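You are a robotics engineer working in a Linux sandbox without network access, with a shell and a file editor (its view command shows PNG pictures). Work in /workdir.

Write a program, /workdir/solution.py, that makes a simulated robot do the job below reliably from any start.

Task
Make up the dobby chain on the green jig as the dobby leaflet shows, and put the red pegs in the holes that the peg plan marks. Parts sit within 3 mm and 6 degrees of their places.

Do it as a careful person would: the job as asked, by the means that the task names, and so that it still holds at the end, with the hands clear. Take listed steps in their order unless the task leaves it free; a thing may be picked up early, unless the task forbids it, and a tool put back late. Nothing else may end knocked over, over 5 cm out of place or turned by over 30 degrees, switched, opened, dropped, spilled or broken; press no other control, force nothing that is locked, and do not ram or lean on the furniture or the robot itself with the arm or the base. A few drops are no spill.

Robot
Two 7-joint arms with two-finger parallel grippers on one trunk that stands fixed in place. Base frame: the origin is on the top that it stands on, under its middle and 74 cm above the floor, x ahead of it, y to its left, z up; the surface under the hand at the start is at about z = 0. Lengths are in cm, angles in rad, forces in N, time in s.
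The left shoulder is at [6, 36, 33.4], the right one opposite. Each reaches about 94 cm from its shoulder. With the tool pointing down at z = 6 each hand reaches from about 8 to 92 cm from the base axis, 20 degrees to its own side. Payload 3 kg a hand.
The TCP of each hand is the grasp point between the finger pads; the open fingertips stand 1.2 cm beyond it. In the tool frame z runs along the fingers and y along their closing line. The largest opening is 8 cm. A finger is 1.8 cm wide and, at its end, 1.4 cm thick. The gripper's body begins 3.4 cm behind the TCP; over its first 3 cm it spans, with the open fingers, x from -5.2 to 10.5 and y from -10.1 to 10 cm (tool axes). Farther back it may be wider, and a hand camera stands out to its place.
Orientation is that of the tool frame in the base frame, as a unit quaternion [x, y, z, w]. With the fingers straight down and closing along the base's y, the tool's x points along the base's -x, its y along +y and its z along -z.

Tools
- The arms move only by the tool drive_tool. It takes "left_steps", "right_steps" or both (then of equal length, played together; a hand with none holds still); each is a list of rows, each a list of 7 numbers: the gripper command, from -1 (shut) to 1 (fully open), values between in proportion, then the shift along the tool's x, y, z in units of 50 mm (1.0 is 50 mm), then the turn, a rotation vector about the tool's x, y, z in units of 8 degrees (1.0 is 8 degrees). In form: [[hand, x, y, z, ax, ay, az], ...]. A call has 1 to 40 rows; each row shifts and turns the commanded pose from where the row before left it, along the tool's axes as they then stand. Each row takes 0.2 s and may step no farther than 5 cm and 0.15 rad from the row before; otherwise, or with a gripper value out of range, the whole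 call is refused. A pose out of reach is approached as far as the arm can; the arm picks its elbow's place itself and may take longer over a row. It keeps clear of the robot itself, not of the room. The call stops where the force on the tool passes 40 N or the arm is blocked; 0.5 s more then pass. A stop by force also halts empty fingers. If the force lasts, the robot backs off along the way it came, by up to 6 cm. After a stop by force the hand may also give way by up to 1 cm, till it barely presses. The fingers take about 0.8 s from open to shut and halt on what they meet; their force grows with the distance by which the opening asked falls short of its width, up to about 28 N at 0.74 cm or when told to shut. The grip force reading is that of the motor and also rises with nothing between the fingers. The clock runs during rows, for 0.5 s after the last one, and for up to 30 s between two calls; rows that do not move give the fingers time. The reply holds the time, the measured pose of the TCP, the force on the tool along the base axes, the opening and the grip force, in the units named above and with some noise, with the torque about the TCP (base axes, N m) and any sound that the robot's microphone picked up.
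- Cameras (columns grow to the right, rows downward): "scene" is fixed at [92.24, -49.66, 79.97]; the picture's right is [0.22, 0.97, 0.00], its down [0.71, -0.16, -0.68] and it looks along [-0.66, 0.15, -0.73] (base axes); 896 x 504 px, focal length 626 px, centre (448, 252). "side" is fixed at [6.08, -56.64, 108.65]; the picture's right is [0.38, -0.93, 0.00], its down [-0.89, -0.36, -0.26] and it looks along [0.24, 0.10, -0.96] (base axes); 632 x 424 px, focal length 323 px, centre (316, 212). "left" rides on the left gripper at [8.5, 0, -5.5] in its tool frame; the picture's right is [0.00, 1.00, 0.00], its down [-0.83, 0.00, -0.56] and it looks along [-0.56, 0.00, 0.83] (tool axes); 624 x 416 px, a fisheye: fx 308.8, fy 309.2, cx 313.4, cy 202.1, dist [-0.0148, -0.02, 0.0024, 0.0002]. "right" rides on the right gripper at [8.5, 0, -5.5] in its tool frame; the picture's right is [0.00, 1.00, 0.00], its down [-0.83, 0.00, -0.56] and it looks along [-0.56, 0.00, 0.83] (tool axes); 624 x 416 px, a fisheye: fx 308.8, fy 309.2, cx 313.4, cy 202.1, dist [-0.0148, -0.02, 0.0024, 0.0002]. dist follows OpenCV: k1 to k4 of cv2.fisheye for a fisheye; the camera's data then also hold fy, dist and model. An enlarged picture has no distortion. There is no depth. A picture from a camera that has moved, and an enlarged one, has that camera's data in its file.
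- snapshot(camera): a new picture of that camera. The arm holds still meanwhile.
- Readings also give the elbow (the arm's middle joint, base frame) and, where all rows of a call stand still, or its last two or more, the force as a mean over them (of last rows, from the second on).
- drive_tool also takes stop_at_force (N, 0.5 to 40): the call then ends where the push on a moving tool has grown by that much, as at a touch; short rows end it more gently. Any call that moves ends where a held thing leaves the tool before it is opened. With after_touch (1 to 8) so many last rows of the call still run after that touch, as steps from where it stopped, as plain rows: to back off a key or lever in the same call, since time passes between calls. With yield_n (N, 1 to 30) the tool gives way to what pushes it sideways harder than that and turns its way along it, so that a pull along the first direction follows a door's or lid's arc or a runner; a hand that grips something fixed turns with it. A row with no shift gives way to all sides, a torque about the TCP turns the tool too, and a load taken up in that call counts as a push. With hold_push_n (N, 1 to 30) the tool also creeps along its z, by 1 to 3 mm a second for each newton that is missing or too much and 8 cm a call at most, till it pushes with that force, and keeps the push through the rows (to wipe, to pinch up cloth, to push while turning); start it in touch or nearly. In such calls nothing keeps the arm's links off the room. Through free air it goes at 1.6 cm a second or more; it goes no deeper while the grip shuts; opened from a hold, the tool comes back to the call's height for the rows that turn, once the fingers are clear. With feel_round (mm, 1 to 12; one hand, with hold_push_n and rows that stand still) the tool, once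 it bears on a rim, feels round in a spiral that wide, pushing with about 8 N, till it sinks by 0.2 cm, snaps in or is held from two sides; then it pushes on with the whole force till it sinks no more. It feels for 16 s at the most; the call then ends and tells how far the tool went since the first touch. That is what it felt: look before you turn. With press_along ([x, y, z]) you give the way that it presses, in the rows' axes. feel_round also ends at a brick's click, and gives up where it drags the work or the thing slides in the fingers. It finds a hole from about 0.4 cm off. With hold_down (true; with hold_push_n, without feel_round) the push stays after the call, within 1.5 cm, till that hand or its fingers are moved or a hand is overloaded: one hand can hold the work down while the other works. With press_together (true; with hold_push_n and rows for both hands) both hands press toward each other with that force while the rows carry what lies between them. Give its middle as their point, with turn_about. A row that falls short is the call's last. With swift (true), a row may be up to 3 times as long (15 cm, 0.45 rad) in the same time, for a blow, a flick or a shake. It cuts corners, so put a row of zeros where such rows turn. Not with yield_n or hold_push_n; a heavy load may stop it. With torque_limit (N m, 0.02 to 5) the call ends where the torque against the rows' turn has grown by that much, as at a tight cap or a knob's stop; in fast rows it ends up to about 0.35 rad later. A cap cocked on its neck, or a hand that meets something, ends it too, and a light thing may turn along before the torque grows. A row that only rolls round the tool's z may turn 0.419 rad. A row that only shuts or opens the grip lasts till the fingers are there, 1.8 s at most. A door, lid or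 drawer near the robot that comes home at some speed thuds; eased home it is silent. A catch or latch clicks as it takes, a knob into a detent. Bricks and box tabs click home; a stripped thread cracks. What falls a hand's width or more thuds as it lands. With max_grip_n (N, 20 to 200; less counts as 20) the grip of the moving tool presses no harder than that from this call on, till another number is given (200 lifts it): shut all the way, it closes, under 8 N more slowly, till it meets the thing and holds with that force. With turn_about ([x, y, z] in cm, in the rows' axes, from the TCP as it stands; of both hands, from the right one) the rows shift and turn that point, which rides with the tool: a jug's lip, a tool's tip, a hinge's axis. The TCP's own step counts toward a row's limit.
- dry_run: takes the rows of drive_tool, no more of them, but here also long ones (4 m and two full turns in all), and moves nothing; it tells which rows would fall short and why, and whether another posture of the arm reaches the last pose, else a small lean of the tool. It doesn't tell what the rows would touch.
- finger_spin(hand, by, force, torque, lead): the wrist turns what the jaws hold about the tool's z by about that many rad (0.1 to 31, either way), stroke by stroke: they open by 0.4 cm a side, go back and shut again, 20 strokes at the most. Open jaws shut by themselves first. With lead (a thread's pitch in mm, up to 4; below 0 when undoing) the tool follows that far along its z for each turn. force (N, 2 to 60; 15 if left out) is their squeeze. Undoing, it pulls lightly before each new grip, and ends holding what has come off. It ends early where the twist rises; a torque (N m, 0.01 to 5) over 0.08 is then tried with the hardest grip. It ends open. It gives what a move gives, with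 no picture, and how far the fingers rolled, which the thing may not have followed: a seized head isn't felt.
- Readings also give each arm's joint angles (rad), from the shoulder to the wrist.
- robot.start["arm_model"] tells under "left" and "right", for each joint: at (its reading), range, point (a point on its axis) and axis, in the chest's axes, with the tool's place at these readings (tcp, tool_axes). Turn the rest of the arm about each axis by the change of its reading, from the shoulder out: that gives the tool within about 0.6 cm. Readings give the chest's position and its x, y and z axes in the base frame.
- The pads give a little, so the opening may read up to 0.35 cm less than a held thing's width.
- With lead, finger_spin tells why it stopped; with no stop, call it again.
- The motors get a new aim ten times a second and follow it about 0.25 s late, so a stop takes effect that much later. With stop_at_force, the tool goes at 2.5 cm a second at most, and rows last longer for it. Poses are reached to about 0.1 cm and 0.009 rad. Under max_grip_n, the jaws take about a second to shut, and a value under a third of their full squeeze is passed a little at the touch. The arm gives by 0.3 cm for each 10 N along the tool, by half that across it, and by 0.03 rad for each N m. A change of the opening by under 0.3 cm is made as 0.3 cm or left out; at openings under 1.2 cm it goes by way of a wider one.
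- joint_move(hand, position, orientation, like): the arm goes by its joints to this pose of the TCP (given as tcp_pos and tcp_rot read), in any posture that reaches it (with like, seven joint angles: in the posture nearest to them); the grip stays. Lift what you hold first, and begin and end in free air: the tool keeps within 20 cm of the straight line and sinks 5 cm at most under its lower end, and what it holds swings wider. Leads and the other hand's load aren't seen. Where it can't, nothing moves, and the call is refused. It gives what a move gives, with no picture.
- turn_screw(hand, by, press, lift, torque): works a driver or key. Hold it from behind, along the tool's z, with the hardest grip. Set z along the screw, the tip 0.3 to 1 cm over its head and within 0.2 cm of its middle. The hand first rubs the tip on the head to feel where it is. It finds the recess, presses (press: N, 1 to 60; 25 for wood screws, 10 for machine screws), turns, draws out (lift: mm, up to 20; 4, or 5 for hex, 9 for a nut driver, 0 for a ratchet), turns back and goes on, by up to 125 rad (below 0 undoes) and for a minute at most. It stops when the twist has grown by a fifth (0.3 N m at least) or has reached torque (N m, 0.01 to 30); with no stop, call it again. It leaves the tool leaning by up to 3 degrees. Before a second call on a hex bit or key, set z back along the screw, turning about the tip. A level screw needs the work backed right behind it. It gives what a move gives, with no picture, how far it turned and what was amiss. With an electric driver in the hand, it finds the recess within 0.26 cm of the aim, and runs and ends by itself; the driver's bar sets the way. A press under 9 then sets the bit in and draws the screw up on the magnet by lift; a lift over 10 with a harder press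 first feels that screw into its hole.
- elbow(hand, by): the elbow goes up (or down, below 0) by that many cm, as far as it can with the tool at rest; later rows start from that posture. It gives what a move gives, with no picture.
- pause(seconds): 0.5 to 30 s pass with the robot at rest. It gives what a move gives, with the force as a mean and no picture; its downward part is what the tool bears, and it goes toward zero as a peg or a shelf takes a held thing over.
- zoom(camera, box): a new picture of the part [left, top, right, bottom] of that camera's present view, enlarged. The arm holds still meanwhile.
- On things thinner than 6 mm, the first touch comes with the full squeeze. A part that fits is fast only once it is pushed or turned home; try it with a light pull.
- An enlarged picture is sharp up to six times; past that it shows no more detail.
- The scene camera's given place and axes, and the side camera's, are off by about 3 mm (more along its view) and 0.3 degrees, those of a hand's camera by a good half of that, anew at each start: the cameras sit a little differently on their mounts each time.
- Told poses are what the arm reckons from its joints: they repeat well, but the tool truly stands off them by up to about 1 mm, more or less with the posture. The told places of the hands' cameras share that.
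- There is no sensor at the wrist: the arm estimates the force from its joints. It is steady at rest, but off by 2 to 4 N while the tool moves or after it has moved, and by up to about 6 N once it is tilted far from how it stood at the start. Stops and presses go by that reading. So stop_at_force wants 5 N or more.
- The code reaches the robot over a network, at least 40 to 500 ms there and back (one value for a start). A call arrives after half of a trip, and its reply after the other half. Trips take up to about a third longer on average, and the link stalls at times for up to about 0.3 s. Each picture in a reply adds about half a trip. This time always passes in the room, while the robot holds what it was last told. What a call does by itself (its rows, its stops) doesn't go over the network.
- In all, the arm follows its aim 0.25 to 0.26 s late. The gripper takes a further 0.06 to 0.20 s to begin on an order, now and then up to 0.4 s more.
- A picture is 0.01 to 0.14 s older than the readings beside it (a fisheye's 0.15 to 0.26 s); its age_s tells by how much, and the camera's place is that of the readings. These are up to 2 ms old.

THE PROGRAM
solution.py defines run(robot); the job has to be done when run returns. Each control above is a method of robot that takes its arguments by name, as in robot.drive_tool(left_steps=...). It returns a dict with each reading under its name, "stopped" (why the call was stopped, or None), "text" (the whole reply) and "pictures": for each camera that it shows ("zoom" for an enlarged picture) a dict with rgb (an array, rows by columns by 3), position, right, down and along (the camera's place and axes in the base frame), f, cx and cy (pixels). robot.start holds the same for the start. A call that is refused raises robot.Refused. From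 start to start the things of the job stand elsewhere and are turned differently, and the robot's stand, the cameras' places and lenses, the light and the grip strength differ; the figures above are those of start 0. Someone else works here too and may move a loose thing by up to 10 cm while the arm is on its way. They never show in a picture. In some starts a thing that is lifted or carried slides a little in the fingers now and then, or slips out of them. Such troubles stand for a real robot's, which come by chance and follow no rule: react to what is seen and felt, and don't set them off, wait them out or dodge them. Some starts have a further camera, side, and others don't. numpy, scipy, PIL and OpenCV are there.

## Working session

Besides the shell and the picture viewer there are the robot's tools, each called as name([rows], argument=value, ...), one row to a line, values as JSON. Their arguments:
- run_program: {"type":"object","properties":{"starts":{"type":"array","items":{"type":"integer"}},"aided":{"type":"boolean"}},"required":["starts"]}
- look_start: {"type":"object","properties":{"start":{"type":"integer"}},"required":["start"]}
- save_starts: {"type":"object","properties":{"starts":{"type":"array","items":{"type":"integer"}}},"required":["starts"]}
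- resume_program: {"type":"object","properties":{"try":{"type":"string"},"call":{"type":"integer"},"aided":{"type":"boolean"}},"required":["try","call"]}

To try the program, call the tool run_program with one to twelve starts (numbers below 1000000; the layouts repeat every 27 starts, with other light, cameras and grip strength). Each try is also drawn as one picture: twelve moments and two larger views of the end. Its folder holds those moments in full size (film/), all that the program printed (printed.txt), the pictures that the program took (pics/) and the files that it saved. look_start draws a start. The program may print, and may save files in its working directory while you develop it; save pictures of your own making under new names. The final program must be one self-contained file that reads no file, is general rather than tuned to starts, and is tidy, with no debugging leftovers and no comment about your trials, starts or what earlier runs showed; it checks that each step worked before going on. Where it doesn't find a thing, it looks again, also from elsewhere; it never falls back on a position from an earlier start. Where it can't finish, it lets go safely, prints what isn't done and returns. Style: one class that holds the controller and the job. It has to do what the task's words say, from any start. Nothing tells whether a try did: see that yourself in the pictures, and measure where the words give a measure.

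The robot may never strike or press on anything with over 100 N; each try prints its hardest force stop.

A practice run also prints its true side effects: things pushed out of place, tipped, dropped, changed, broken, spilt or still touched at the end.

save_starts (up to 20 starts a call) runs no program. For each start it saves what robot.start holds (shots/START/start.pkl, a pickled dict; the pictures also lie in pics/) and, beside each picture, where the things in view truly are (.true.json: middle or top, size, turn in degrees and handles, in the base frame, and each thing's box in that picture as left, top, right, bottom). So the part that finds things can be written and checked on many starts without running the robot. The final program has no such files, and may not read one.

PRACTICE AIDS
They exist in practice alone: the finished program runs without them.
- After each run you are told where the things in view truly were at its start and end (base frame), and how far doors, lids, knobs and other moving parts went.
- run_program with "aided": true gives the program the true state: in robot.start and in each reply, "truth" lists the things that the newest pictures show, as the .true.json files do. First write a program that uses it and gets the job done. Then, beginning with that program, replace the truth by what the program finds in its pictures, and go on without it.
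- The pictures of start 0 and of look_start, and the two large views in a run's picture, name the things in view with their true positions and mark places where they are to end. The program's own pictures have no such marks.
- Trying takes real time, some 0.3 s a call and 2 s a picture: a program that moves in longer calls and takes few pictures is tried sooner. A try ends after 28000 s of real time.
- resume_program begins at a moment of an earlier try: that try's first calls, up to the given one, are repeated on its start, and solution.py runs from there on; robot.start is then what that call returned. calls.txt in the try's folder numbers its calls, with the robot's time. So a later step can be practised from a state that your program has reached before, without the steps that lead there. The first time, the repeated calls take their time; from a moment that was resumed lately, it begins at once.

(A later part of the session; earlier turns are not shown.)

```bash
cd /workdir && cat src/10_head.py src/40_things.py src/55_handling.py
```

```text
"""Make up the dobby chain on the green jig and peg it as the peg plan shows.

Lengths are in cm and poses are 4x4 matrices in the base frame.
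"""
from itertools import product
from types import SimpleNamespace as Record

import cv2
import numpy as np
from scipy import ndimage
from scipy.spatial import ConvexHull
from scipy.spatial.distance import cdist
from scipy.spatial.transform import Rotation


# ---------------------------------------------------------------- geometry

X, Y, Z = np.eye(3)


def shift(x=0.0, y=0.0, z=0.0):
    pose = np.eye(4)
    pose[:3, 3] = x, y, z
    return pose


def turn(axis, degrees):
    i, j = {"x": (1, 2), "y": (2, 0), "z": (0, 1)}[axis]
    pose = np.eye(4)
    pose[i, i] = pose[j, j] = np.cos(np.radians(degrees))
    pose[j, i] = np.sin(np.radians(degrees))
    pose[i, j] = -pose[j, i]
    return pose


def inverse(pose):
    return np.linalg.inv(pose)


def yaw_of(pose):
    return np.degrees(np.arctan2(pose[1, 0], pose[0, 0]))


def carry(pose, points):
    """Points of a frame, or of a stack of frames, in the parent frame."""
    return np.asarray(points) @ np.swapaxes(pose[..., :3, :3], -1, -2) + pose[..., None, :3, 3]


def unit(vectors):
    return vectors / np.maximum(np.linalg.norm(vectors, axis=-1, keepdims=True), 1e-9)


def difference(start, goal):
    """Shift and rotation vector, in base axes, from one pose to another."""
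    spin = goal[..., :3, :3] @ np.swapaxes(start[..., :3, :3], -1, -2)
    return goal[..., :3, 3] - start[..., :3, 3], Rotation.from_matrix(spin).as_rotvec()


def between(start, goal, count):
    """Evenly spaced poses from start to goal, both included."""
    way, spin = difference(start, goal)
    share = np.linspace(0, 1, count)[:, None]
    poses = np.tile(start, (count, 1, 1))
    poses[:, :3, 3] += share * way
    poses[:, :3, :3] = Rotation.from_rotvec(share * spin).as_matrix() @ start[:3, :3]
    return poses


def lattice(*axes):
    return np.array(list(product(*axes)), float)


def box(pose, half, rounding=0.0):
    return Record(pose=pose, half=np.array(half, float) - rounding, rounding=rounding)


def block(xs, ys, zs, rounding=0.0):
    """A box along the axes, given by its limits."""
    limits = np.array([xs, ys, zs], float)
    return box(shift(*limits.mean(1)), np.ptp(limits, axis=1) / 2, rounding)


def moved(pose, boxes):
    return [Record(pose=pose @ b.pose, half=b.half, rounding=b.rounding) for b in boxes]


def box_distance(points, boxes, reach=np.inf):
    """Signed distance of each point to the nearest box; boxes beyond reach may be left out."""
    flat = points.reshape(-1, 3)
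    low, high = flat.min(0, initial=np.inf), flat.max(0, initial=-np.inf)
    nearest = np.full(len(flat), 1e3)
    for b in boxes:
        axes, centre = b.pose[:3, :3], b.pose[:3, 3]
        extent = np.abs(axes) @ b.half + b.rounding + reach
        if np.all(centre + extent > low) and np.all(centre - extent < high):
            over = np.abs((flat - centre) @ axes) - b.half
            outside = np.maximum(over, 0)
            distance = np.sqrt(np.einsum("ij,ij->i", outside, outside))
            inside = distance == 0
            distance[inside] = over[inside].max(1)
            np.minimum(nearest, distance - b.rounding, out=nearest)
    return nearest.reshape(points.shape[:-1])


def clearance(poses, balls, boxes):
    """For each pose of a body made of balls (x, y, z, radius), its least distance to the boxes."""
    return (box_distance(carry(poses, balls[..., :3]), boxes, 8.0) - balls[..., 3]).min(-1)


def balls_at(points, radius):
    return np.c_[points, np.full(len(points), radius)]


# ---------------------------------------------------------------- the things of the job

def ring(radius, z, x=0.0, y=0.0, count=24):
    angles = np.linspace(0, 2 * np.pi, count, endpoint=False)
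    return np.c_[x + radius * np.cos(angles), y + radius * np.sin(angles), np.full(count, z)]


def piece(colour, spacing, *corners, normal=None):
    """A convex piece of a model; a flat one has a normal and shows only from that side."""
    return Record(colour=colour, spacing=spacing, corners=np.vstack(corners), normal=normal)


def link_rim(z, inset=0.0):
    return np.vstack([ring(0.43 - inset, z, x, y, 16) for x in (-1.59, 1.59) for y in (-0.16, 0.16)])


LAG_HALF = np.array([10.8, 1.3, 0.9])
PEG_HOLES = np.array([7.0, 4.2, 1.4, -1.4, -4.2, -7.0])
PIN_HOLES = lattice((-9.6, 9.6), (-0.7, 0.7))
LAG_HOLES = ([piece("dark", 0.17, ring(0.38, 0.9, x), normal=Z) for x in PEG_HOLES]
             + [piece("dark", 0.15, ring(0.225, 0.9, x, y), normal=Z) for x, y in PIN_HOLES])
LAG_TOP = [piece("wood", 0.3, lattice((-1, 1), (-1, 1), (1,)) * LAG_HALF, normal=Z)] + LAG_HOLES
# Each part has its origin in its middle and z up as it sits in the chain; long parts lie along x.
# The rounded edges of links and pegs are set a little inward, where pictures show them.
MODELS = {
    "lag": [piece("wood", 0.6, lattice((-1, 1), (-1, 1), (-1, 1)) * LAG_HALF)] + LAG_HOLES,
    "link": [piece("brass", 0.2, link_rim(0.22), link_rim(1.05), link_rim(1.09, 0.04)),
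             piece("brass", 0.2, link_rim(1.09, 0.02), normal=Z), piece("brass", 0.2, link_rim(0.22), normal=-Z)]
            + [piece("brass", 0.2, lattice((-1.9, 1.9), (0.59 * side,), (0.22, 1.08)), normal=side * Y)
               for side in (-1, 1)]
            + [piece("warm", 0.2, ring(0.185, 0.2, x, 0, 12), ring(0.185, -0.95, x, 0, 12),
                     ring(0.09, -1.1, x, 0, 12)) for x in (-1.5, 1.5)],
    "peg": [piece("red", 0.12, ring(0.6, -0.38), ring(0.6, 1.64), ring(0.55, 1.74), ring(0.44, 1.78)),
            piece("wood", 0.12, ring(0.35, -0.4), ring(0.35, -1.62), ring(0.2, -1.8))],
    "jig": [piece("green", 1.5, lattice((-11.1, 9.4), (-12.2, 12.2), (0, 1.8))),
            piece("pale", 0.4, lattice((-10.9, -9.05), (-10, 10), (1.8,)), normal=Z)],
    "rack": [piece("brown", 0.8, lattice((-10.5, 10.5), (-3.95, 3.95), (0, 2.3)))]}
# A card's origin is under the middle of its lower edge; x runs back and the face leans that way.
CARD_FACE = shift(z=0.3) @ turn("y", -60)
CARD_SIZES = {"leaflet": (29.7, 42.0), "plan": (20.4, 19.4)}
MODELS.update({name: [piece("pale", 0.8, carry(CARD_FACE, lattice((0, high), (-wide / 2, wide / 2), (0, -0.1))))]
               for name, (high, wide) in CARD_SIZES.items()})
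# The marks of the peg plan: rows from the numbers upward, columns 1 to 6.
PLAN_MARKS = carry(CARD_FACE, lattice(4.8 + 3.47 * np.arange(4), 2.76 * (2.5 - np.arange(6)), (0,)))
# The finger pads of the open hand as its camera sees them, traced on the planes of their faces.
PAD_OUTLINE = np.array([(-0.86, -0.61), (0.79, -1.48), (2.31, -1.48), (2.31, -0.31), (0.74, 1.04),
                        (-0.31, 1.07), (-0.79, 0.79), (-0.89, 0.24)])
PAD_OFFSET = {"right": 0.0, "left": 0.09}
PADS = [piece("dark", 0.15, np.insert(PAD_OUTLINE, 1, side * 4.0, 1)) for side in (-1, 1)]

SLOTS = np.array([-6.6, -2.2, 2.2, 6.6])
BODIES = {
    "lag": [box(np.eye(4), LAG_HALF, 0.4)],
    "link": [block((-2, 2), (-0.6, 0.6), (0.2, 1.1), 0.2), block((-1.75, 1.75), (-0.3, 0.3), (-1.1, 0.6), 0.2)],
    "peg": [block((-0.6, 0.6), (-0.6, 0.6), (-1.9, 2.0), 0.58)],
    "jig": [block((-11.1, 9.4), (-12.2, 12.2), (-1, 1.8)), block((-1.1, 1.1), (-14.2, 14.2), (-1, 0.3)),
            block((-0.5, 0.5), (-13.7, 13.7), (-1, 0.7)),
            block((-8.6, 8.6), (10.9, 12.2), (0, 2.8)), block((-8.6, 8.6), (-12.2, -10.9), (0, 2.8))]
           + [block((x - 0.85, x + 0.85), (y - 1.2, y + 1.2), (0, 2.6))
              for x in (-8.5, -4.4, 0, 4.4, 8.5) for y in (-9.2, 9.2)],
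    "rack": [block((-10.6, 10.6), (-4.05, 4.05), (-1, 2.35))]}
BODIES.update({name: moved(CARD_FACE, [block((-1, high), (-wide / 2, wide / 2), (-3, 0.05))])
               + [block((1, high * 0.6), (-wide / 2, wide / 2), (-1, 1.5))]
               for name, (high, wide) in CARD_SIZES.items()})

# The ways a part may rest, by the height of its coloured body over the ground: that body's
# footprint and the poses that go with it. A pose that reaches below the ground needs a hole.
RESTS = {
    "lag": [(1.8, (21.6, 2.6), [shift(z=0.9), shift(z=0.9) @ turn("x", 180)]
             + [shift(z=1.3) @ turn("x", roll) for roll in (90, -90)])],
    "link": [(1.75, (4.0, 1.2), [shift(z=1.1)]),
             (0.55, (4.0, 1.1), [shift(z=-0.2), shift(z=1.1) @ turn("x", 180)]
              + [turn("z", yaw) @ shift(0, 0.65, 0.59) @ turn("x", 90) for yaw in (0, 180)])],
    "peg": [(2.0, (1.2, 1.2), [shift(z=1.8), shift(z=0.4)]),
            (0.6, (2.2, 1.2), [turn("z", yaw) @ shift(-0.7, 0, 0.6) @ turn("y", 90) for yaw in (0, 180)])]}
KINDS = ("lag", "link", "peg")
COLOURS = {"lag": "wood", "link": "brass", "peg": "red"}
# Turns that leave a part as it was.
SPINS = {kind: np.array([turn("z", yaw) for yaw in range(0, 360, step)])
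         for kind, step in zip(KINDS, (180, 180, 15))}
# Turns of a link about the length of its bar, by their angles.
LINK_ROLLS = {roll: shift(z=0.65) @ turn("x", roll) @ shift(z=-0.65) for roll in (-90, -50, 50, 90, 180)}
# Moves after which a part looks much as before.
LOOK_ALIKES = {"lag": [shift(1.4 * n) for n in range(-6, 7) if n], "link": [LINK_ROLLS[180]], "peg": []}
# Ways in which a part that is propped on something may lean.
LEANS = {"lag": [],
         "link": [*LINK_ROLLS.values(), *(turn(axis, lean) for axis in "yz" for lean in (-25, 25))],
         "peg": [shift(z=0.7) @ turn(axis, lean) @ shift(z=-0.7) for axis in "xy" for lean in (-35, 35)]}
PART_BALLS = {"lag": balls_at(lattice(np.linspace(-10, 10, 11), (0,), (0,)), 1.6),
              "link": balls_at(lattice((-1.3, 0, 1.3), (0,), (-0.4, 0.5)), 0.8),
              "peg": balls_at(lattice((0,), (0,), (-1.2, 0, 1.2)), 0.7)}
# How far a part goes down from where it first meets its slot or holes.
SEAT_DEPTH = {"lag": 0.75, "link": 1.3, "peg": 1.4}


def body(*things):
    """The boxes that some parts, or places for parts, take up."""
    return [b for thing in things for b in moved(thing.pose, BODIES[thing.kind])]


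def middle_of(kind, pose):
    """The middle of a part's coloured body, as a row of one point."""
    return carry(pose, MODELS[kind][0].corners).mean(0, keepdims=True)


def lowest(kind, pose):
    return min(carry(pose, part.corners)[:, 2].min() for part in MODELS[kind])


TABLE_RESTS = {kind: [rest for _, _, rests in RESTS[kind] for rest in rests if lowest(kind, rest) > -0.1]
               for kind in KINDS}


def grasp_table(kind, *families):
    """Tool poses in a part's frame, without those that only differ by a spin of the part.

    A family gives the faces that the pads hold, points, the closing line, the way down, how far the
    fingers reach down past the point, a penalty and the pitches of the tool about the closing line.
    """
    table = []
    for faces, points, closing, down, reach, penalty, pitches in families:
        for number, pitch, side in product(range(len(points)), pitches, (1, -1)):
            attitude = np.eye(4)
            attitude[:3, :3] = np.c_[np.cross(closing, down) * side, np.multiply(closing, side), down]
            corner = 0.9 * np.abs(turn("y", pitch)[2, :3]).sum()
            pads = shift(*points[number]) @ attitude @ shift(z=reach - corner)
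            pose = pads @ turn("y", pitch) @ PADS_TO_TOOL
            if all(np.abs(SPINS[kind] @ known.pose - pose).max((1, 2)).min() > 1e-6 for known in table):
                table.append(Record(pose=pose, pads=pads, pitch=pitch, faces=faces, width=np.ptp(faces @ closing),
                                    penalty=penalty + 0.6 * number + (pitch / 32) ** 2))
    return sorted(table, key=lambda grasp: grasp.penalty)


# Points on the pairs of faces by which parts can be held.
LAG_FLANKS = lattice(np.linspace(-10.8, 10.8, 37), (-1.3, 1.3), (-0.9, -0.3, 0.3, 0.9))
LAG_FLATS = lattice(np.linspace(-10.8, 10.8, 37), (-1.3, -0.45, 0.45, 1.3), (-0.9, 0.9))
LINK_FLANKS = lattice(np.linspace(-1.6, 1.6, 9), (-0.575, 0.575), (0.2, 0.65, 1.1))
LINK_ENDS = lattice((-2, 2), (-0.1, 0.1), (0.2, 0.65, 1.1))
LINK_FLATS = lattice(np.linspace(-1.2, 1.2, 7), (-0.5, 0, 0.5), (0.25, 1.1))
PEG_HEAD = lattice((0,), (-0.6, 0.6), np.linspace(-0.4, 1.7, 8))
PEG_SHANK = lattice((0,), (-0.35, 0.35), np.linspace(-1.6, -0.8, 5))
PEG_ENDS = lattice((0,), (0,), (-1.8, 1.8))
GRASPS = {
    "lag": grasp_table(
        "lag",
        (LAG_FLANKS, lattice((0, 3, 6, 8), (0,), (0.9,)), Y, -Z, 0.8, 0, (0, -15, 15, 30)),
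        (LAG_FLANKS, lattice((3, 6), (0,), (0,)), Y, Z, 0.4, 2, (0, 20)),
        (LAG_FLATS, lattice((3, 6), (0,), (0,)), Z, Y, 0.2, 2, (0, 20))),
    "link": grasp_table(
        "link",
        (LINK_FLANKS, lattice((0, 0.5, 1.05), (0,), (1.1,)), Y, -Z, 0.72, 0, (0, -15, 15, 30, 44)),
        (LINK_FLANKS, lattice((1.05, 0), (0,), (1.1,)), Y, Z, -0.15, 2.5, (0, -15, 20, 40)),
        (LINK_FLANKS, lattice((1.05, 1.7), (0,), (1.1,)), Y, Z, -0.42, 5, (0,)),
        (LINK_FLANKS, lattice((2,), (0,), (0.68,)), Y, -X, 0.85, 3, (0,)),
        (LINK_ENDS, lattice((0,), (0, 0.5), (1.1,)), X, -Z, 0.72, 2, (0, -15, 15, 30, 44)),
        (LINK_ENDS, lattice((0,), (0, 0.5), (1.1,)), X, Z, -0.15, 1.5, (0, -15, 20, 40)),
        (LINK_ENDS, lattice((0,), (0,), (0.68, 0.2, 1.15)), X, Y, 0.43, 1.5, (0, -15, 20, 40)),
        (LINK_FLATS, lattice((0,), (0,), (0.68,)), Z, Y, 0.43, 2, (0, -15, 20))),
    "peg": grasp_table(
        "peg",
        (PEG_HEAD, lattice((0,), (0,), (1.8,)), Y, -Z, 1.5, 0, (0, -20, -30, 15, 30, 42, 49, 54)),
        (PEG_HEAD, lattice((0,), (0,), (1.8,)), Y, -Z, 0.9, 1.5, (0, 20, 40)),
        (PEG_HEAD, lattice((0,), (0,), (1.1,)), Y, X, 0.46, 0.5, (38, 46, 54)),
        (PEG_HEAD, lattice((0,), (0,), (-0.3,)), Y, X, 0.46, 2, (0, -15, 20, 40, 50)),
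        (PEG_SHANK, lattice((0,), (0,), (-1.6,)), Y, X, 0.46, 6, (0, -15, -20, 40)),
        (PEG_ENDS, lattice((0,), (0,), (0,)), Z, X, 0.46, 3.5, (0, 20, 40, 50)))}


def chain_places(jig, marks):
    """Where the parts belong, each with the slots and spots of the holes that take it."""
    slots = [jig @ shift(x, 0, 2.7) @ turn("z", 90) for x in SLOTS]
    places = [("lag", slot, []) for slot in slots]
    for end, row in product((9.6, -9.6), range(3)):
        places.append(("link", jig @ shift(SLOTS[row] + 2.2, end, 3.4),
                       [(slots[row], (end, -0.7, 0.9)), (slots[row + 1], (end, 0.7, 0.9))]))
    for row, column in np.argwhere(marks):
        places.append(("peg", jig @ shift(SLOTS[row], PEG_HOLES[column], 4.0),
                       [(slots[row], (PEG_HOLES[column], 0, 0.9))]))
    return [Record(kind=kind, pose=pose, holes=holes) for kind, pose, holes in places]


def aligned(kind, pose, like):
    """The pose of a part, spun so as to be as near to another as it can."""
    spun = pose @ SPINS[kind]
    return spun[np.argmax((spun[:, :3, :3] * like[:3, :3]).sum((1, 2)))]


def sits_in(place, pose):
    way, spin = difference(place.pose, aligned(place.kind, pose, place.pose))
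    askew = np.linalg.norm(spin[:2] if place.kind == "peg" else spin)
    return (np.hypot(*way[:2]) < 0.6 and abs(way[2]) < 0.4 * SEAT_DEPTH[place.kind]
            and askew < (0.04 if place.kind == "lag" else 0.2))


def unmoved(part, pose):
    """Whether a part that is seen in this pose lies as it did."""
    if part.place:
        return sits_in(part.place, pose)
    before, now = (carry(either, PART_BALLS[part.kind][:, :3]) for either in (part.pose, pose))
    return cdist(before, now).min(1).max() < 0.4


# ---------------------------------------------------------------- holding parts

SLACK = 0.3
HOVER_HEIGHT = 8.6
STAND_OFF = 11.0
DRAW = 4.0
# How far a held part keeps from the axis of an arm's foot.
FOOT_RADIUS = 10.2
# How a lag that serves as a rake is tilted, in degrees, and how far its end reaches past the part's middle.
RAKE_ENDS = ((0, 3), (0, 1.8), (0, 0.9), (6, 2.4), (6, 1.3), (12, 1.3), (12, 0.7), (22, 0.6))
RAKE_GRASPS = [grasp for grasp in GRASPS["lag"] if grasp.pose[2, 2] < -0.9 and abs(grasp.pose[0, 3]) > 5]
# What may follow a pick, the best first: seat the part, pass it to the other hand, or rest it on the table.
WAYS = ("seat", "pass", "rest")
# The most that the hand departs from a listed grasp: a shift to the side, a lift, and roll, twist and pitch.
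WRIGGLES = {"seat": (0.3, 0.4, 13, 6, 3), "pass": (0.3, 0.4, 13, 6, 3), "rest": (0.65, 0.4, 15, 25, 7)}


def laden(kind, grasp):
    """The hand with a part in it, as balls in the tool frame."""
    balls = PART_BALLS[kind]
    return np.vstack([COARSE_HAND, np.c_[carry(inverse(grasp.pose), balls[:, :3]), balls[:, 3]]])


def spare_room(tools, opening, boxes):
    """For each tool pose, the least of the margins to the boxes, to the columns and to too flat a slant."""
    return np.min([clearance(tools, hand_balls(opening), boxes), column_clearance(tools, opening + 1),
                   -5 * (0.5 + tools[:, 2, 2])], 0)


def gaps_and_costs(tools, opening, boxes):
    """For each tool pose, the room at the sides of the hand and a cost."""
    gaps = np.minimum(clearance(shift(z=0.7) @ tools, hand_balls(opening), boxes), 1.0)
    return gaps, 8 * np.maximum(0.7 - gaps, 0) ** 2 + 1.5 * (1 + tools[:, 2, 2])


def placings(kind, grasp, poses, boxes):
    """Options for bringing a held part into one of these poses, each with the number of its pose."""
    tools, opening = (poses[:, None] @ SPINS[kind] @ grasp.pose).reshape(-1, 4, 4), grasp.width + SLACK
    numbers = np.flatnonzero(tools[:, 2, 2] < -0.5)
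    numbers = numbers[spare_room(shift(z=0.3) @ tools[numbers], opening, boxes) > 0]
    return [Record(tool=tools[n], number=n // len(SPINS[kind]), grasp=grasp, opening=opening, draw=np.zeros(3),
                   gap=gap, cost=cost)
            for n, gap, cost in zip(numbers, *gaps_and_costs(tools[numbers], opening, boxes))]


def wriggled(grasp, wriggles):
    """The tool poses in the part's frame that these wriggles make of a grasp."""
    poses = np.tile(np.eye(4), (len(wriggles), 1, 1))
    poses[:, 0, 3], poses[:, 2, 3] = wriggles[:, 0], -wriggles[:, 1]
    poses[:, :3, :3] = Rotation.from_euler("XZY", wriggles[:, 2:] + (0, 0, grasp.pitch), degrees=True).as_matrix()
    return grasp.pads @ poses @ PADS_TO_TOOL


def purchase(grasp, tools):
    """For tool poses in a part's frame: how far inside both pads its faces come, and the opening needed."""
    x, y, z = np.moveaxis(carry(inverse(tools), grasp.faces), -1, 0)
    inside = np.minimum(0.9 - np.abs(x), FINGER_TIP - z)
    depth = np.minimum(np.where(y > 0, inside, -1).max(1), np.where(y < 0, inside, -1).max(1))
    return depth, 2 * np.abs(y * (np.abs(x) < 1.2)).max(1) + SLACK


def takings(kind, grasp, pose, boxes, most):
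    """Options for taking a part in a grasp, each with the best wriggle within these limits.

    skew tells how a narrow part or a lag that the hand meets askew rights itself between the pads.
    """
    most = np.multiply(most, (1, 1, 1, 0 if kind == "lag" else 0.6 if grasp.width > 3 else 1, 1))
    spun = pose @ SPINS[kind]
    spun = spun[(spun @ grasp.pose)[:, 2, 2] < -0.4]
    spun = spun[spare_room(spun @ grasp.pose, grasp.width + SLACK, boxes) > -1.3 * most.any()]
    random, options = np.random.default_rng(0), []
    usual = min(purchase(grasp, grasp.pose[None])[0][0], 0.55)
    for part in spun:
        wriggle = np.zeros(5)
        for size in (1, 0.5, 0.3, 0.15) if most.any() else (0,):
            steps = np.vstack([np.zeros(5), size * most * random.uniform(-1, 1, (30 if size else 0, 5))])
            wriggles = np.clip(wriggle + steps, most * (-1, 0, -1, -1, -1), most)
            relative = wriggled(grasp, wriggles)
            depths, openings = purchase(grasp, relative)
            spare = np.minimum(spare_room(part @ relative, openings, boxes), depths - 0.2)
            gaps, costs = gaps_and_costs(part @ relative, openings, boxes)
            costs += np.abs(wriggles) @ (2, 2, 0.2, 0.12, 0.02) + 10 * np.maximum(usual - depths, 0)
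            n = np.argmin(costs + (spare < 0) * (20 - 100 * spare))
            wriggle = wriggles[n]
        if spare[n] >= 0:
            flush = wriggled(grasp, wriggle[None] * (1, 1, grasp.width > 3, grasp.width > 3, 1))[0]
            options.append(Record(tool=part @ relative[n], grasp=grasp, skew=inverse(flush) @ relative[n],
                                  opening=openings[n], draw=np.zeros(3), gap=gaps[n], cost=costs[n]))
    return options


def clear_poses(kind, rests, jig, boxes):
    """Some poses for a part on clear spots of the table, spread out but near where both arms reach, and their costs."""
    spots = carry(jig, lattice(range(-20, 15, 2), range(-48, 37, 2), (0,)))
    spots = spots[box_distance(spots + Z, boxes) > 2.5]
    poses, costs = [], []
    for rest, yaw in product(rests, (0, 90)):
        tried = np.tile(turn("z", yaw_of(jig) + yaw) @ rest, (len(spots), 1, 1))
        tried[:, :3, 3] += spots
        room = clearance(tried, PART_BALLS[kind], boxes)
        cost = 0.1 * np.linalg.norm(spots - (34, 0, 0), axis=1) + 3 * np.maximum(4 - room, 0)
        order = np.argsort(cost)
        firsts = np.sort(np.unique(spots[order] // 7, axis=0, return_index=True)[1])
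        best = [n for n in order[firsts[:7]] if room[n] > 1.5]
        poses, costs = poses + list(tried[best]), costs + list(cost[best])
    return np.reshape(poses, (-1, 4, 4)), costs


def from_column(points):
    """The level way to each point from the nearer of the arms' upright columns."""
    return points[..., :2] - ARM_BASE[:2, 3] * np.where(points[..., 1:2] > 0, (1, -1), 1)


def leeway(points, boxes):
    """How free a part at these points lies of the arms' columns and of what rises beside it."""
    column = np.linalg.norm(from_column(points), axis=-1)
    walls = [b for b in boxes if b.pose[2, 3] + np.abs(b.pose[2, :3]) @ b.half + b.rounding > points[0, 2]]
    return np.min([column - 12, points[:, 0] - REAR_EDGE - 3, 1.5 * box_distance(points, walls)], 0).clip(max=6)


def spots_on(kind, pose, guided):
    """Spots on a part from which a fingertip drags it along x, each with the part's slide and the length."""
    corners = MODELS[kind][0].corners
    size = np.ptp(corners, axis=0)
    spots = carry(pose, corners.mean(0) + np.outer((-0.3, 0, 0.3), size * (size == size.max())))
    spots[:, 2] = carry(pose, corners)[:, 2].max() - 0.3
    return [(spot, share * X, n * DRAW) for spot in spots for share, n in ((0.5, 1), (0.75, 2), (0.75, 3))
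            if guided or n == 1]


def spots_behind(kind, pose, guided):
    """Spots from which a fingertip pushes a part along x, each with the part's slide and the length."""
    along, across, _ = carry(pose, np.linspace(*PART_BALLS[kind][[0, -1], :3], 13)).T
    spots = []
    for side in np.linspace(across.min() - 1.2, across.max() + 1.2, 13):
        reach = (PART_BALLS[kind][0, 3] + 1.25) ** 2 - (across - side) ** 2
        backs = np.where(reach > 0, along - np.sqrt(np.abs(reach)), np.inf)
        spot = np.array([backs.min(), side, lowest(kind, pose) + 0.25])
        normal = unit(np.array([along[backs.argmin()] - spot[0], across[backs.argmin()] - side, 0]))
        spots.append((spot, normal[0] * unit(normal + X) / (1 + abs(side) / 2), DRAW))
        spots += [(spot, X * (1 - 0.2 * normal[1] ** 2), n * DRAW) for n in (2, 3) if guided and normal[0] > 0.9]
    return spots


def finger_strokes(kind, pose, boxes, on_top):
    """Strokes of a fingertip that bring a part more leeway; they are short unless a wall guides it."""
    walls = [b for b in boxes[1:] if b.half.max() > 5 and box_distance(pose[None, :3, 3], [b])[0] < 2.5]
    guided = {round(yaw_of(b.pose) + side) % 360 for b in walls for side in (0, 90, 180, 270)}
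    spots = spots_on if on_top else spots_behind
    for heading in {*range(0, 360, 20), *guided}:
        frame = shift(*pose[:2, 3], lowest(kind, pose)) @ turn("z", heading)
        for spot, slide, length in spots(kind, inverse(frame) @ pose, heading in guided):
            room = leeway(carry(frame, np.outer(np.linspace(0, length, 5), slide) + 0.4 * Z), boxes)
            if room[1:].min() > room[0] - 0.06 * (length - DRAW) and room[-1] > room[0] + 0.15:
                yield Record(point=carry(frame, [spot])[0], heading=heading, draw=length * frame[:3, 0],
                             cost=2 * (room[0] - room[-1]) + 0.6 * (length - DRAW))


def nudge_options(kind, pose, boxes, on_top):
    """Tool poses that set one fingertip of the open hand behind a part or on it, each with its draw."""
    attitudes, touches, options = [], [], []
    for yaw, pitch, side in product(range(0, 360, 10), (0, -14, -26, 15, 30, 44), (-4.7, 4.7)):
        for x in (0,) if not on_top else (-0.8 * np.sign(pitch),) if pitch else (-0.6, 0, 0.6):
            attitudes.append(turn("z", yaw) @ DOWN @ turn("y", pitch))
            touches.append((x, side, FINGER_TIP if on_top else 0.5))
    tips = spread(8.0, np.zeros((0, 4)), FINGER_BALLS[FINGER_BALLS[:, 2] == FINGER_TIP])
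    depths = carry(np.array(attitudes), tips[:, :3])[..., 2].min(1)
    for stroke in sorted(finger_strokes(kind, pose, boxes, on_top), key=lambda stroke: stroke.cost):
        tools, draw = turn("z", stroke.heading) @ attitudes, stroke.draw
        tools[:, :2, 3] = stroke.point[:2] - np.einsum("nij,nj->ni", tools[:, :2, :3], touches)
        tools[:, 2, 3] = stroke.point[2] - depths
        for balls, share in product((tips, hand_balls(8.0)), np.linspace(0, 1, round(np.linalg.norm(draw) / 2) + 1)):
            if len(tools):
                there = shift(*share * draw) @ tools
                others = boxes if share or on_top else boxes + moved(pose, BODIES[kind])
                tools = tools[(column_clearance(there, 8.0) > 0) & (clearance(there, balls, others) > 0.05)]
        for tool, cost in zip(tools, gaps_and_costs(tools, 8.0, boxes)[1]):
            options.append(Record(tool=tool, grasp=Record(pose=inverse(pose) @ tool, penalty=0.0), opening=8.0,
                                  draw=draw, cost=stroke.cost + cost - 0.5 * abs(unit(draw) @ tool[:3, 1])))
        if len(options) > 150:
            break
    return options


def rake_strokes(kind, pose, boxes, others):
    """Poses from which the end of a lag sweeps a part on the table to more leeway, with draws and costs.

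    The lag keeps clear of the boxes, and had better not sweep the others along.
    """
    spine, radius = carry(pose, PART_BALLS[kind][:, :3]), PART_BALLS[kind][0, 3]
    edges = balls_at(lattice(np.linspace(-10.8, 10.8, 19), (-1.3, 0, 1.3), (-0.9, 0.9)), 0.0)
    steps, strokes = np.arange(13), []
    for heading, slant in product(range(0, 360, 10), (0, -20, 20)):
        frame, face = (shift(*pose[:2, 3]) @ turn("z", yaw) for yaw in (heading, heading + slant))
        room = np.minimum(*(leeway(carry(way, np.outer(steps, X) + 0.4 * Z), boxes) for way in (frame, face)))
        gains = (room - room[0] - 0.15 * steps) * (np.minimum.accumulate(room) > room[0] - 0.3)
        lengths = {length for length in (gains.argmax(), gains[:7].argmax()) if gains[length] > 0.5}
        for length, side, (tilt, overlap) in product(lengths, (90, -90), RAKE_ENDS):
            draw = (length + 0.5) * frame[:3, 0]
            back = carry(inverse(face), spine)[:, 0].min() - radius - 0.5
            lag = (face @ shift(back - LAG_HALF[1], 0, 0.3) @ turn("z", side) @ shift(-overlap) @ turn("y", -tilt)
                   @ shift(*LAG_HALF * (1, 0, 1)))
            path = between(lag, shift(*draw) @ lag, 6)
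            if np.linalg.norm(from_column(carry(path, edges[:, :3])), axis=-1).min() < FOOT_RADIUS:
                continue
            spare = clearance(path, edges, others)
            if spare[0] > 0.3 and clearance(path, edges, boxes).min() > 0.25:
                cost = abs(slant) / 20 + tilt / 20 - overlap - 1.5 * gains[length] + 4 * (spare.min() < 0.3)
                strokes.append(Record(pose=lag, draw=draw, cost=cost))
    return sorted(strokes, key=lambda stroke: stroke.cost)[:300]


def reach_cost(hand, tool):
    """A guess at how hard a tool pose is for an arm."""
    outward = tool[:2, 3] - (MIRROR[hand] @ ARM_BASE)[:2, 3]
    wrist = np.linalg.norm(outward - 20 * tool[:2, 2])
    return 0.08 * (max(36 - wrist, 0) + max(wrist - 64, 0)) + 0.3 * (1 + unit(outward) @ tool[:2, 0])


def second_grasps(kind, held, grasp):
    """Tool poses in the part's frame at which another hand can take a held part in this grasp."""
    tools = SPINS[kind] @ grasp.pose
    tools = tools[tools[:, :3, 2] @ held.pose[:3, 2] < 0.6]
    if not len(tools):
        return tools
    relative = inverse(held.pose) @ tools
    balls = np.vstack([hand_balls(grasp.width + 1.2), finger_balls(grasp.width)])
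    boxes = hand_boxes(held.width + 1.0) + hand_boxes(held.width)[:4]
    gaps = np.min([clearance(path, balls, boxes) for back in (0, 2.5, 6)
                   for path in (relative @ shift(z=-back), shift(z=back) @ relative)], 0)
    return tools[[n for n in np.argsort(-gaps)[:2] if gaps[n] > 0.15]]


def meeting_poses(giver, held, taken, spots):
    """Poses of a part in the air for a hand-over, those that suit both arms best first."""
    poses = np.tile(np.eye(4), (600, 1, 1))
    poses[:, :3, :3] = Rotation.random(600, random_state=0).as_matrix()
    merit = 0
    for hand, grasp in ((giver, held), (OTHER[giver], taken)):
        tools = MIRROR[hand] @ poses @ grasp
        merit = merit + tools[:, :3, 2] @ (0.1, 0.8, -0.6) + 0.15 * tools[:, 2, 0]
    return [shift(*spot) @ poses[n] for first in (0, 8, 16) for spot in spots
            for n in np.argsort(-merit)[first:first + 8]]
```

```bash
cd /workdir && cat src/60_motion.py; cat dev/dbg.py; cat dev/mkres.py; cat dev/d3.py; cat dev/r22.py
```

```text
# ---------------------------------------------------------------- controller and job

class DobbyChain:
    """Drives the two arms and does the job. A step that fails raises RuntimeError."""

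    def __init__(self, robot):
        self.robot = robot
        self.reading = robot.start
        self.random = np.random.default_rng(0)
        self.opening = dict.fromkeys(HANDS, 8.0)
        self.load = dict.fromkeys(HANDS)
        self.camera_error = {hand: np.zeros(3) for hand in HANDS}
        self.cast, self.lens = {}, {}
        self.way_out = {hand: [] for hand in HANDS}
        self.active = "right"
        self.jig = None
        self.tall, self.low = [card_zone(-200, 200), block((-12, 75), (-200, 200), (0, 15))], []
        self.parts, self.places = [], []
        self.setbacks, self.let_downs, self.in_vain = [], [], []
        self.known = {}

    # ------------------------------------------------------------ readings and plain moves

    def call(self, control, **arguments):
        self.reading = {**self.reading, **getattr(self.robot, control)(**arguments)}
        return self.reading

    def tool(self, hand):
        pose = shift(*self.reading[f"{hand}_tcp_pos"])
        pose[:3, :3] = Rotation.from_quat(self.reading[f"{hand}_tcp_rot"]).as_matrix()
        return pose

    def posture(self, hand):
        return np.array(self.reading[f"{hand}_joint angles"])

    def width(self, hand):
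        return self.reading[f"{hand}_width"]

    def rows(self, hand, goal, step):
        """Rows of drive_tool for a straight line from where the tool is."""
        start = self.tool(hand)
        way, spin = difference(start, goal)
        count = int(max(np.linalg.norm(way) / step, np.linalg.norm(spin) / min(0.13, step / 8))) + 1
        poses = between(start, goal, count + 1)
        steps = inverse(poses[:-1]) @ poses[1:]
        turns = Rotation.from_matrix(steps[:, :3, :3]).as_rotvec(degrees=True)
        return np.c_[np.full(count, self.opening[hand] / 4 - 1), steps[:, :3, 3] / 5, turns / 8].tolist()

    def line(self, hand, goal, step=2.5, **guard):
        """Go straight to a pose; tells whether the hand got there."""
        rows = self.rows(hand, goal, step)
        for first in range(0, len(rows), 40):
            if self.call("drive_tool", **{f"{hand}_steps": rows[first:first + 40]}, **guard)["stopped"]:
                break
        way, spin = difference(self.tool(hand), goal)
        return np.linalg.norm(way) < 0.45 and np.linalg.norm(spin) < 0.05

    def set_fingers(self, hand, opening):
        self.opening[hand] = opening
        self.call("drive_tool", **{f"{hand}_steps": [[opening / 4 - 1, 0, 0, 0, 0, 0, 0]]})

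    def open_wide(self, hand):
        if self.opening[hand] < 8:
            self.set_fingers(hand, 8.0)

    # ------------------------------------------------------------ moves through the room

    def room(self, hand, postures, balls, other=None, close=False, opening=8.0):
        """Clearance to spare in each posture; below zero there is too little.

        balls stand for the hand with its load and other for the other arm, parked if left out.
        Close to the work less room will do, and the hand is checked apart.
        """
        frames = link_frames(hand, postures)
        arm = arm_points(frames)
        points = np.concatenate([arm[:, ARM_LINK > 1], carry(frames[:, 8], balls[:, :3])], 1)
        radii = np.r_[ARM_RADIUS[ARM_LINK > 1], balls[:, 3]]
        margin = 0.8 if close and other is not None else 2.3
        other = whole_arm(OTHER[hand], PARKED) if other is None else other
        palm = carry(frames[:, 8], COARSE_HAND[:, :3])
        gaps = box_distance(points, FIXTURES + AIRWAY + self.tall, 12) - radii
        return np.min([gaps[:, :-len(balls)].min(1) - 0.8 if close else gaps.min(1) - 1.5,
                       ball_gap(points, radii, other) - margin,
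                       ball_gap(palm, COARSE_HAND[:, 3], other[np.flatnonzero(SHOULDER)]) - 4.3,
                       column_clearance(frames[:, 8], opening),
                       self_clearance(frames, arm, palm)], 0)

    def bulk(self, hand):
        load = self.load[hand]
        return COARSE_HAND if load is None else laden(load.kind, load)

    def route(self, hand, goal, margin):
        """Postures from here to the goal with clear straight stretches between (RRT-Connect), or None."""
        start, balls = self.posture(hand), self.bulk(hand)
        other = whole_arm(OTHER[hand], self.posture(OTHER[hand]), self.bulk(OTHER[hand]))
        ends = self.room(hand, [start, goal], balls, other)

        def extend(first, second):
            path = np.linspace(first, second, int(np.abs(second - first).max() / 0.04) + 2)
            # Close to its ends a path needs no more room than they have.
            wanted = np.min([np.minimum(margin, spare - 0.3 + 2 * margin * np.abs(path - end).max(1))
                             for spare, end in zip(ends, (start, goal))], 0)
            blocked = np.flatnonzero(self.room(hand, path, balls, other) < wanted)
            return (second, True) if not len(blocked) else (path[max(blocked[0] - 2, 0)], False)

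        def grow(tree, aim):
            branch = min(tree, key=lambda b: np.square(b[-1] - aim).sum())
            reached, arrived = extend(branch[-1], aim)
            tree.append(branch + [reached])
            return arrived

        trees = [[start]], [[goal]]
        for attempt in range(600):
            near, far = trees[::1 if attempt % 2 else -1]
            if attempt:
                aim = start + (goal - start) * self.random.random()
                aim = aim + self.random.normal(0, min(0.15 + attempt / 60, 1.3), 7)
                grow(near, np.clip(aim, JOINT_RANGE[0] + 0.15, JOINT_RANGE[1] - 0.15))
            if grow(far, near[-1][-1]):
                break
        else:
            return None
        path = trees[0][-1] + trees[1][-1][-2::-1]
        if len(path) > 2:
            path = [q for pair in zip(path, path[1:]) for q in np.linspace(*pair, 4)[:-1]] + [goal]
        kept = [0]
        while kept[-1] < len(path) - 1:
            later = range(len(path) - 1, kept[-1] + 1, -1)
            kept.append(next((n for n in later if extend(path[kept[-1]], path[n])[1]), kept[-1] + 1))
        return [path[n] for n in kept[1:]]

    def hop(self, hand, goal, halvings=4):
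        """One straight stretch in joint space; tells whether the arm came to lie as asked.

        The stretch is halved while the tool would swing wide or dip, or the move is refused.
        """
        start = self.posture(hand)
        tools = link_frames(hand, np.linspace(start, goal, 9))[:, 8]
        points, span = tools[:, :3, 3], np.abs(goal - start).max()
        swing = np.linalg.norm(points - np.linspace(points[0], points[-1], 9), axis=1).max()
        dip = points[[0, -1], 2].min() - points[:, 2].min()
        if not (swing < 14 and dip < 3 and span < 2.8 and self.joint_move(hand, tools[-1], goal)):
            if halvings and span > 0.25:
                return all(self.hop(hand, end, halvings - 1) for end in ((start + goal) / 2, goal))
            if span < 0.5:
                self.line(hand, tools[-1])
        astray = np.linalg.norm(whole_arm(hand, self.posture(hand)) - whole_arm(hand, goal), axis=1)
        return astray[np.argmax(ARM_LINK == 3):].max() < 4

    def joint_move(self, hand, tool, posture):
        """Tells whether the robot took the move."""
        try:
            reading = self.call("joint_move", hand=hand, position=tool[:3, 3].tolist(), like=posture.tolist(),
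                                orientation=Rotation.from_matrix(tool[:3, :3]).as_quat().tolist())
        except self.robot.Refused:
            return False
        if reading["stopped"]:
            raise RuntimeError(f"the {hand} arm was stopped on its way")
        return True

    def reach(self, hand, goal, alone=True):
        """Take an arm to a posture and tell whether it got there; unless they work together, the other parks."""
        if alone:
            self.travel(OTHER[hand], PARKED, alone=False)
            self.active = hand
        if np.abs(self.posture(hand) - goal).max() < (0.2 if goal is PARKED else 0.005):
            return True
        for margin in (1.5, 1.0, 2.5, 0.5, 1.5):
            path = self.route(hand, goal, margin)
            if path and all(self.hop(hand, posture) for posture in path):
                return True
        return False

    def travel(self, hand, goal, alone=True):
        if not self.reach(hand, goal, alone):
            raise RuntimeError(f"the {hand} arm did not get where it was sent")

    def free_postures(self, hand, tool, balls, other=None):
        """Postures for this tool pose that a long move may end in, the easiest first."""
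        postures = postures_for(hand, tool)
        if len(postures):
            postures = postures[self.room(hand, postures, balls, other) > 0.5]
        return postures[np.argsort(awkwardness(postures) + 0.15 * np.abs(postures - self.posture(hand)).max(1))]



# ================================================================ development add-on
import pickle, time, traceback
np.set_printoptions(precision=2, suppress=True, linewidth=200)
DBG = Record(n=0, out=None, views=None, truth={}, me=None, shots=0, deep=0, stops=[])


def log(*a):
    print(f"[{DBG.n}]", *a, file=DBG.out, flush=True)


def brief(pose):
    return f"{pose[:3, 3]} z{pose[:3, 2]} yaw{np.degrees(np.arctan2(pose[1, 0], pose[0, 0])):.1f}"


_call = DobbyChain.call
def call(self, control, **arguments):
    DBG.n += 1
    try:
        r = _call(self, control, **arguments)
    except self.robot.Refused as e:
        log("!! refused", control, e, np.array(arguments.get("like", [])), self.posture(arguments.get("hand", "right"))); raise
    hand = arguments.get("hand") or arguments.get("camera") or ("left" if "left_steps" in arguments else "right")
    if control in ("drive_tool", "joint_move"):
        extra = {k: v for k, v in arguments.items() if k in ("stop_at_force", "feel_round")}
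        log("   ", control[:5], hand, len(arguments.get(hand + "_steps", [])), extra or "", np.array(r[hand + "_tcp_pos"]), "w", r[hand + "_width"],
            "F", np.array(r[hand + "_contact_force"]), "t", r["time"], r["stopped"] or "")
        if "short" in r["text"]:
            log("!! short", r["text"][r["text"].index("short") - 40:][:200])
        if r["stopped"] and not extra:
            DBG.stops.append((DBG.n, r["stopped"][:50]))
    if control in ("zoom", "snapshot"):
        DBG.truth = r.get("truth", [])
    return r
DobbyChain.call = call

_develop = DobbyChain.develop
def develop(self, hand, view, tool):
    view = _develop(self, hand, view, tool)
    view.n = DBG.n
    d = {k: v for k, v in vars(view).items() if k not in ("maps", "smooth", "rgb")}
    d.update(hand=hand, tool=tool, cast=self.cast[hand], truth=DBG.truth, width=self.width(hand), error=self.camera_error[hand], load=self.load[hand],
             jpg=cv2.imencode(".jpg", view.rgb[..., ::-1], [cv2.IMWRITE_JPEG_QUALITY, 96, cv2.IMWRITE_JPEG_SAMPLING_FACTOR, cv2.IMWRITE_JPEG_SAMPLING_FACTOR_444])[1])
    pickle.dump(("view", d), DBG.views); DBG.views.flush()
    return view
DobbyChain.develop = develop

NAMES = {"lag": "dobby lag", "link": "brass link", "peg": "dobby peg"}
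def versus(kind, pose):
    near = [t for t in DBG.truth if t["name"] == NAMES[kind] and np.linalg.norm(np.array(t["centre"]) - pose[:3, 3]) < 2]
    t = min(near, key=lambda t: np.linalg.norm(np.array(t["centre"]) - pose[:3, 3]), default=None)
    return "" if t is None else f"| err {pose[:3, 3] - t['centre']} tyaw {t.get('yaw')} ttilt {t.get('tilt')}"

_fit = fit
def fit(views, pose, model, freedom, reaches, boxes=(), axes=np.eye(3)):
    r = _fit(views, pose, model, freedom, reaches, boxes, axes)
    if not DBG.deep:
        name = next((k for k, m in MODELS.items() if m is model), "top" if model is LAG_TOP else "pads")
        way, spin = difference(pose, r.pose)
        log("  fit", name, f"q{r.quality:.2f} n{r.count} moved", way, np.degrees(spin), versus(name, r.pose) if name in NAMES else "")
        pickle.dump(("fit", dict(n=DBG.n, views=[getattr(v, "n", -1) for v in views], name=name, pose=pose, freedom=freedom, reaches=reaches, boxes=boxes, axes=axes, result=r.pose)), DBG.views)
    return r

def wrap(name, before=None, after=None, deep=False):
    inner = getattr(DobbyChain, name)
    def outer(self, *a, **k):
        log(name, before(self, *a) if before else "")
        t = time.process_time(); DBG.deep += deep
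        try:
            r = inner(self, *a, **k)
        except RuntimeError as e:
            log("!!", name, e); raise
        finally:
            DBG.deep -= deep
        if after:
            log(name, f"done {time.process_time() - t:.1f}s", after(self, r, *a))
        return r
    setattr(DobbyChain, name, outer)

def keep(self):
    pickle.dump(("state", dict(n=DBG.n, **{k: getattr(self, k) for k in ("jig", "tall", "low", "parts", "places", "load", "active", "cast", "camera_error")},
                               reading={k: v for k, v in self.reading.items() if k != "pictures"})), DBG.views); DBG.views.flush()
    return ""

def listing(self, *a):
    keep(self)
    return "".join(f"\n      {p.kind} {brief(p.pose)} {'SEATED' if p.place else ''}" for p in self.parts)

def plan(st):
    return f"{st.hand} w{st.grasp.width} pitch{np.degrees(np.arccos(np.clip(-st.grasp.pose[2, 2], -1, 1))):.0f} gap{st.gap:.2f} tool {brief(st.tool)}"

wrap("calibrate", lambda s, h: h, lambda s, r, h: f"{s.cast[h]} {s.camera_error[h]}")
wrap("locate_jig", None, lambda s, r: brief(r))
wrap("read_plan", None, lambda s, r, p: r.astype(int).tolist())
wrap("blind_spot_views", None, lambda s, r, *a: len(r))
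wrap("survey", None, listing, deep=True)
wrap("inspect", lambda s, p, *a: f"{p.kind} {brief(p.pose)}", lambda s, r, p, *a: f"{brief(p.pose)} {'sure' if p.certain else 'UNSURE'} {'' if any(p is o for o in s.parts) else 'GONE'} {versus(p.kind, p.pose)}")
wrap("next_pick", lambda s, k: k + keep(s), lambda s, r, k: r and brief(r[0].pose) + " " + plan(r[1]))
wrap("pick", lambda s, p, st: plan(st))
wrap("gauge", None, lambda s, r, h, *a: f"tool in part {brief(s.load[h].pose)}")
wrap("hand_over", lambda s, *a: keep(s))
wrap("insert", lambda s, h, st: f"{st.place.pose[:3, 3]} {plan(st)}" + keep(s), lambda s, r, *a: r)
wrap("sight", None, lambda s, r, h, p, t: f"target-place {(r - p.pose)[:3, 3]} held-target {(s.held(h) - r)[:3, 3]}")
wrap("rest", lambda s, h, *a: h + keep(s), lambda s, r, h, *a: "")
wrap("loosen", lambda s, p: f"{p.kind} {brief(p.pose)}" + keep(s), lambda s, r, p: r)
wrap("set_aside", lambda s, p: f"{p.kind} {brief(p.pose)}" + keep(s), lambda s, r, p: r)
wrap("rake", lambda s, p: f"{p.kind} {brief(p.pose)}" + keep(s), lambda s, r, p: r)
wrap("push", lambda s, p, st: f"{st.hand} draw {st.draw} cost {st.cost:.1f} tool {brief(st.tool)}", lambda s, r, p, st: brief(p.pose))


_route = DobbyChain.route
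def route(self, hand, goal, margin):
    r = _route(self, hand, goal, margin)
    if r is None:
        log("!! no route", hand, margin, self.posture(hand), goal, self.posture(OTHER[hand])); keep(self)
    return r
DobbyChain.route = route


def run(robot):
    DBG.out, DBG.views = open("dbg.txt", "w"), open("views.pkl", "wb")
    me = DobbyChain(robot)
    try:
        me.work()
    except Exception:
        print(traceback.format_exc()[-900:])
    print("calls", DBG.n, "time", me.reading["time"], "cpu", round(time.process_time()), "stops", DBG.stops[:3], *[f"{k}:{open('dbg.txt').read().count(k)}" for k in ("feel_round", "refused", "no route", "] hand_over", "] push done", "] survey done")])
    DBG.out.close(); DBG.views.close()
# mkres.py run n [extra.py]: solution.py that goes on from a logged state (practice only)
exec(open('/workdir/dev/d3.py').read())
name,n=sys.argv[1],int(sys.argv[2])
d=[s for s in runlog(name).states if s['n']<=n][-1]
keep={k:d[k] for k in ('jig','tall','low','parts','places','cast','camera_error')}
import base64
open('/workdir/dev/res.py','w').write(f'''

_init = DobbyChain.__init__
def init(self, robot):
    import base64
    _init(self, robot)
    vars(self).update(pickle.loads(base64.b64decode({base64.b64encode(pickle.dumps(keep))!r})))
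    self.opening = {{h: self.width(h) for h in HANDS}}
    for h in HANDS: self.raw_picture(h)
DobbyChain.__init__ = init
''')
os.system('cd /workdir; dev/build.sh dev/dbg.py dev/res.py '+' '.join(sys.argv[3:]))
exec(open('/workdir/dev/data.py').read())
exec(''.join(open(f).read() for f in sorted(glob.glob('/workdir/src/[6-8]*.py'))))
_C={}
def runlog(name):
    if name not in _C:
        f=open(f'/workdir/runs/{name}/views.pkl','rb'); L=Record(views={},fits=[],states=[])
        while True:
            try: k,d=pickle.load(f)
            except Exception: break
            if k=='view': L.views[d['n']]=d
            elif k=='fit': L.fits.append(Record(**d))
            else: L.states.append(d)
        _C[name]=L
    return _C[name]
def view(name,n):
    v=Record(**runlog(name).views[n]); v.rgb=np.ascontiguousarray(cv2.imdecode(v.jpg,1)[...,::-1])
    v.smooth=cv2.GaussianBlur(v.rgb.astype(np.float32),(0,0),0.7); v.cast=np.r_[v.cast,5.3 if (name,v.hand)==('029_start25','right') else 4.6][:3]; v.maps=colour_maps(v.rgb,v.cast)
    v.blocks=hand_blocks(v.tool,v.width)
    return v
def restore(name,n):
    d=[s for s in runlog(name).states if s['n']<=n][-1]; c=DobbyChain(Record(start=d['reading'])); vars(c).update(d); return c
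def draw(v,pose,model,im=None,col=(0,255,255),sc=1,boxes=()):
    if im is None: im=cv2.resize(v.rgb,None,fx=sc,fy=sc,interpolation=cv2.INTER_CUBIC)
    P,N,O=outline(v,pose,model,boxes)
    for a,b in (project(v,P)+.5)*sc-.5: cv2.circle(im,(int(round(a*8)),int(round(b*8))),8,col,-1,cv2.LINE_AA,3)
    return im
def model_of(n): return LAG_TOP if n=='top' else PADS if n=='pads' else MODELS[n]
def crop(im,c,r):
    im=cv2.copyMakeBorder(im,r,r,r,r,cv2.BORDER_CONSTANT); x,y=np.clip(np.round(c).astype(int),0,np.array(im.shape[1::-1])-2*r); return im[y:y+2*r,x:x+2*r]
exec(open('/workdir/dev/d3.py').read())
import time
np.set_printoptions(precision=2,suppress=True,linewidth=200)
def brief(p): return f"{p[:3,3]} z{p[:3,2]}"
for n in (159,939):
    c=restore('044_start135',n)
    part=[p for p in c.parts if p.kind=='peg' and abs(p.pose[0,3]-18.4)<0.5][0]
    part.pose=settled('peg',part.pose,c.supports()); print(n,brief(part.pose),'leeway',c.leeway_of(part))
    t=time.time(); print(' stranded',c.stranded(part),time.time()-t)
    c.known={}
    for way in WAYS:
        s=c.plan_pick(part,way,c.obstacles(but=[part])); print('  ',way,s and (s.hand,s.grasp.width,s.gap,brief(s.tool)))
    boxes=c.obstacles(but=[part])
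    for top in (False,True):
        o=nudge_options('peg',part.pose,boxes,top); s=c.cheapest(HANDS,'peg',o,boxes); print('   nudge',top,len(o),s and (s.hand,s.draw,brief(s.tool)))
    small=[o for o in c.loose('link','peg') if o is not part]
    st=rake_strokes('peg',part.pose,c.obstacles(but=c.loose(*KINDS)),body(*small)); print('   strokes',len(st),[bool(c.plan_rake(h,g,part,st)) for h,g in product(HANDS,RAKE_GRASPS)] if st else None)
```

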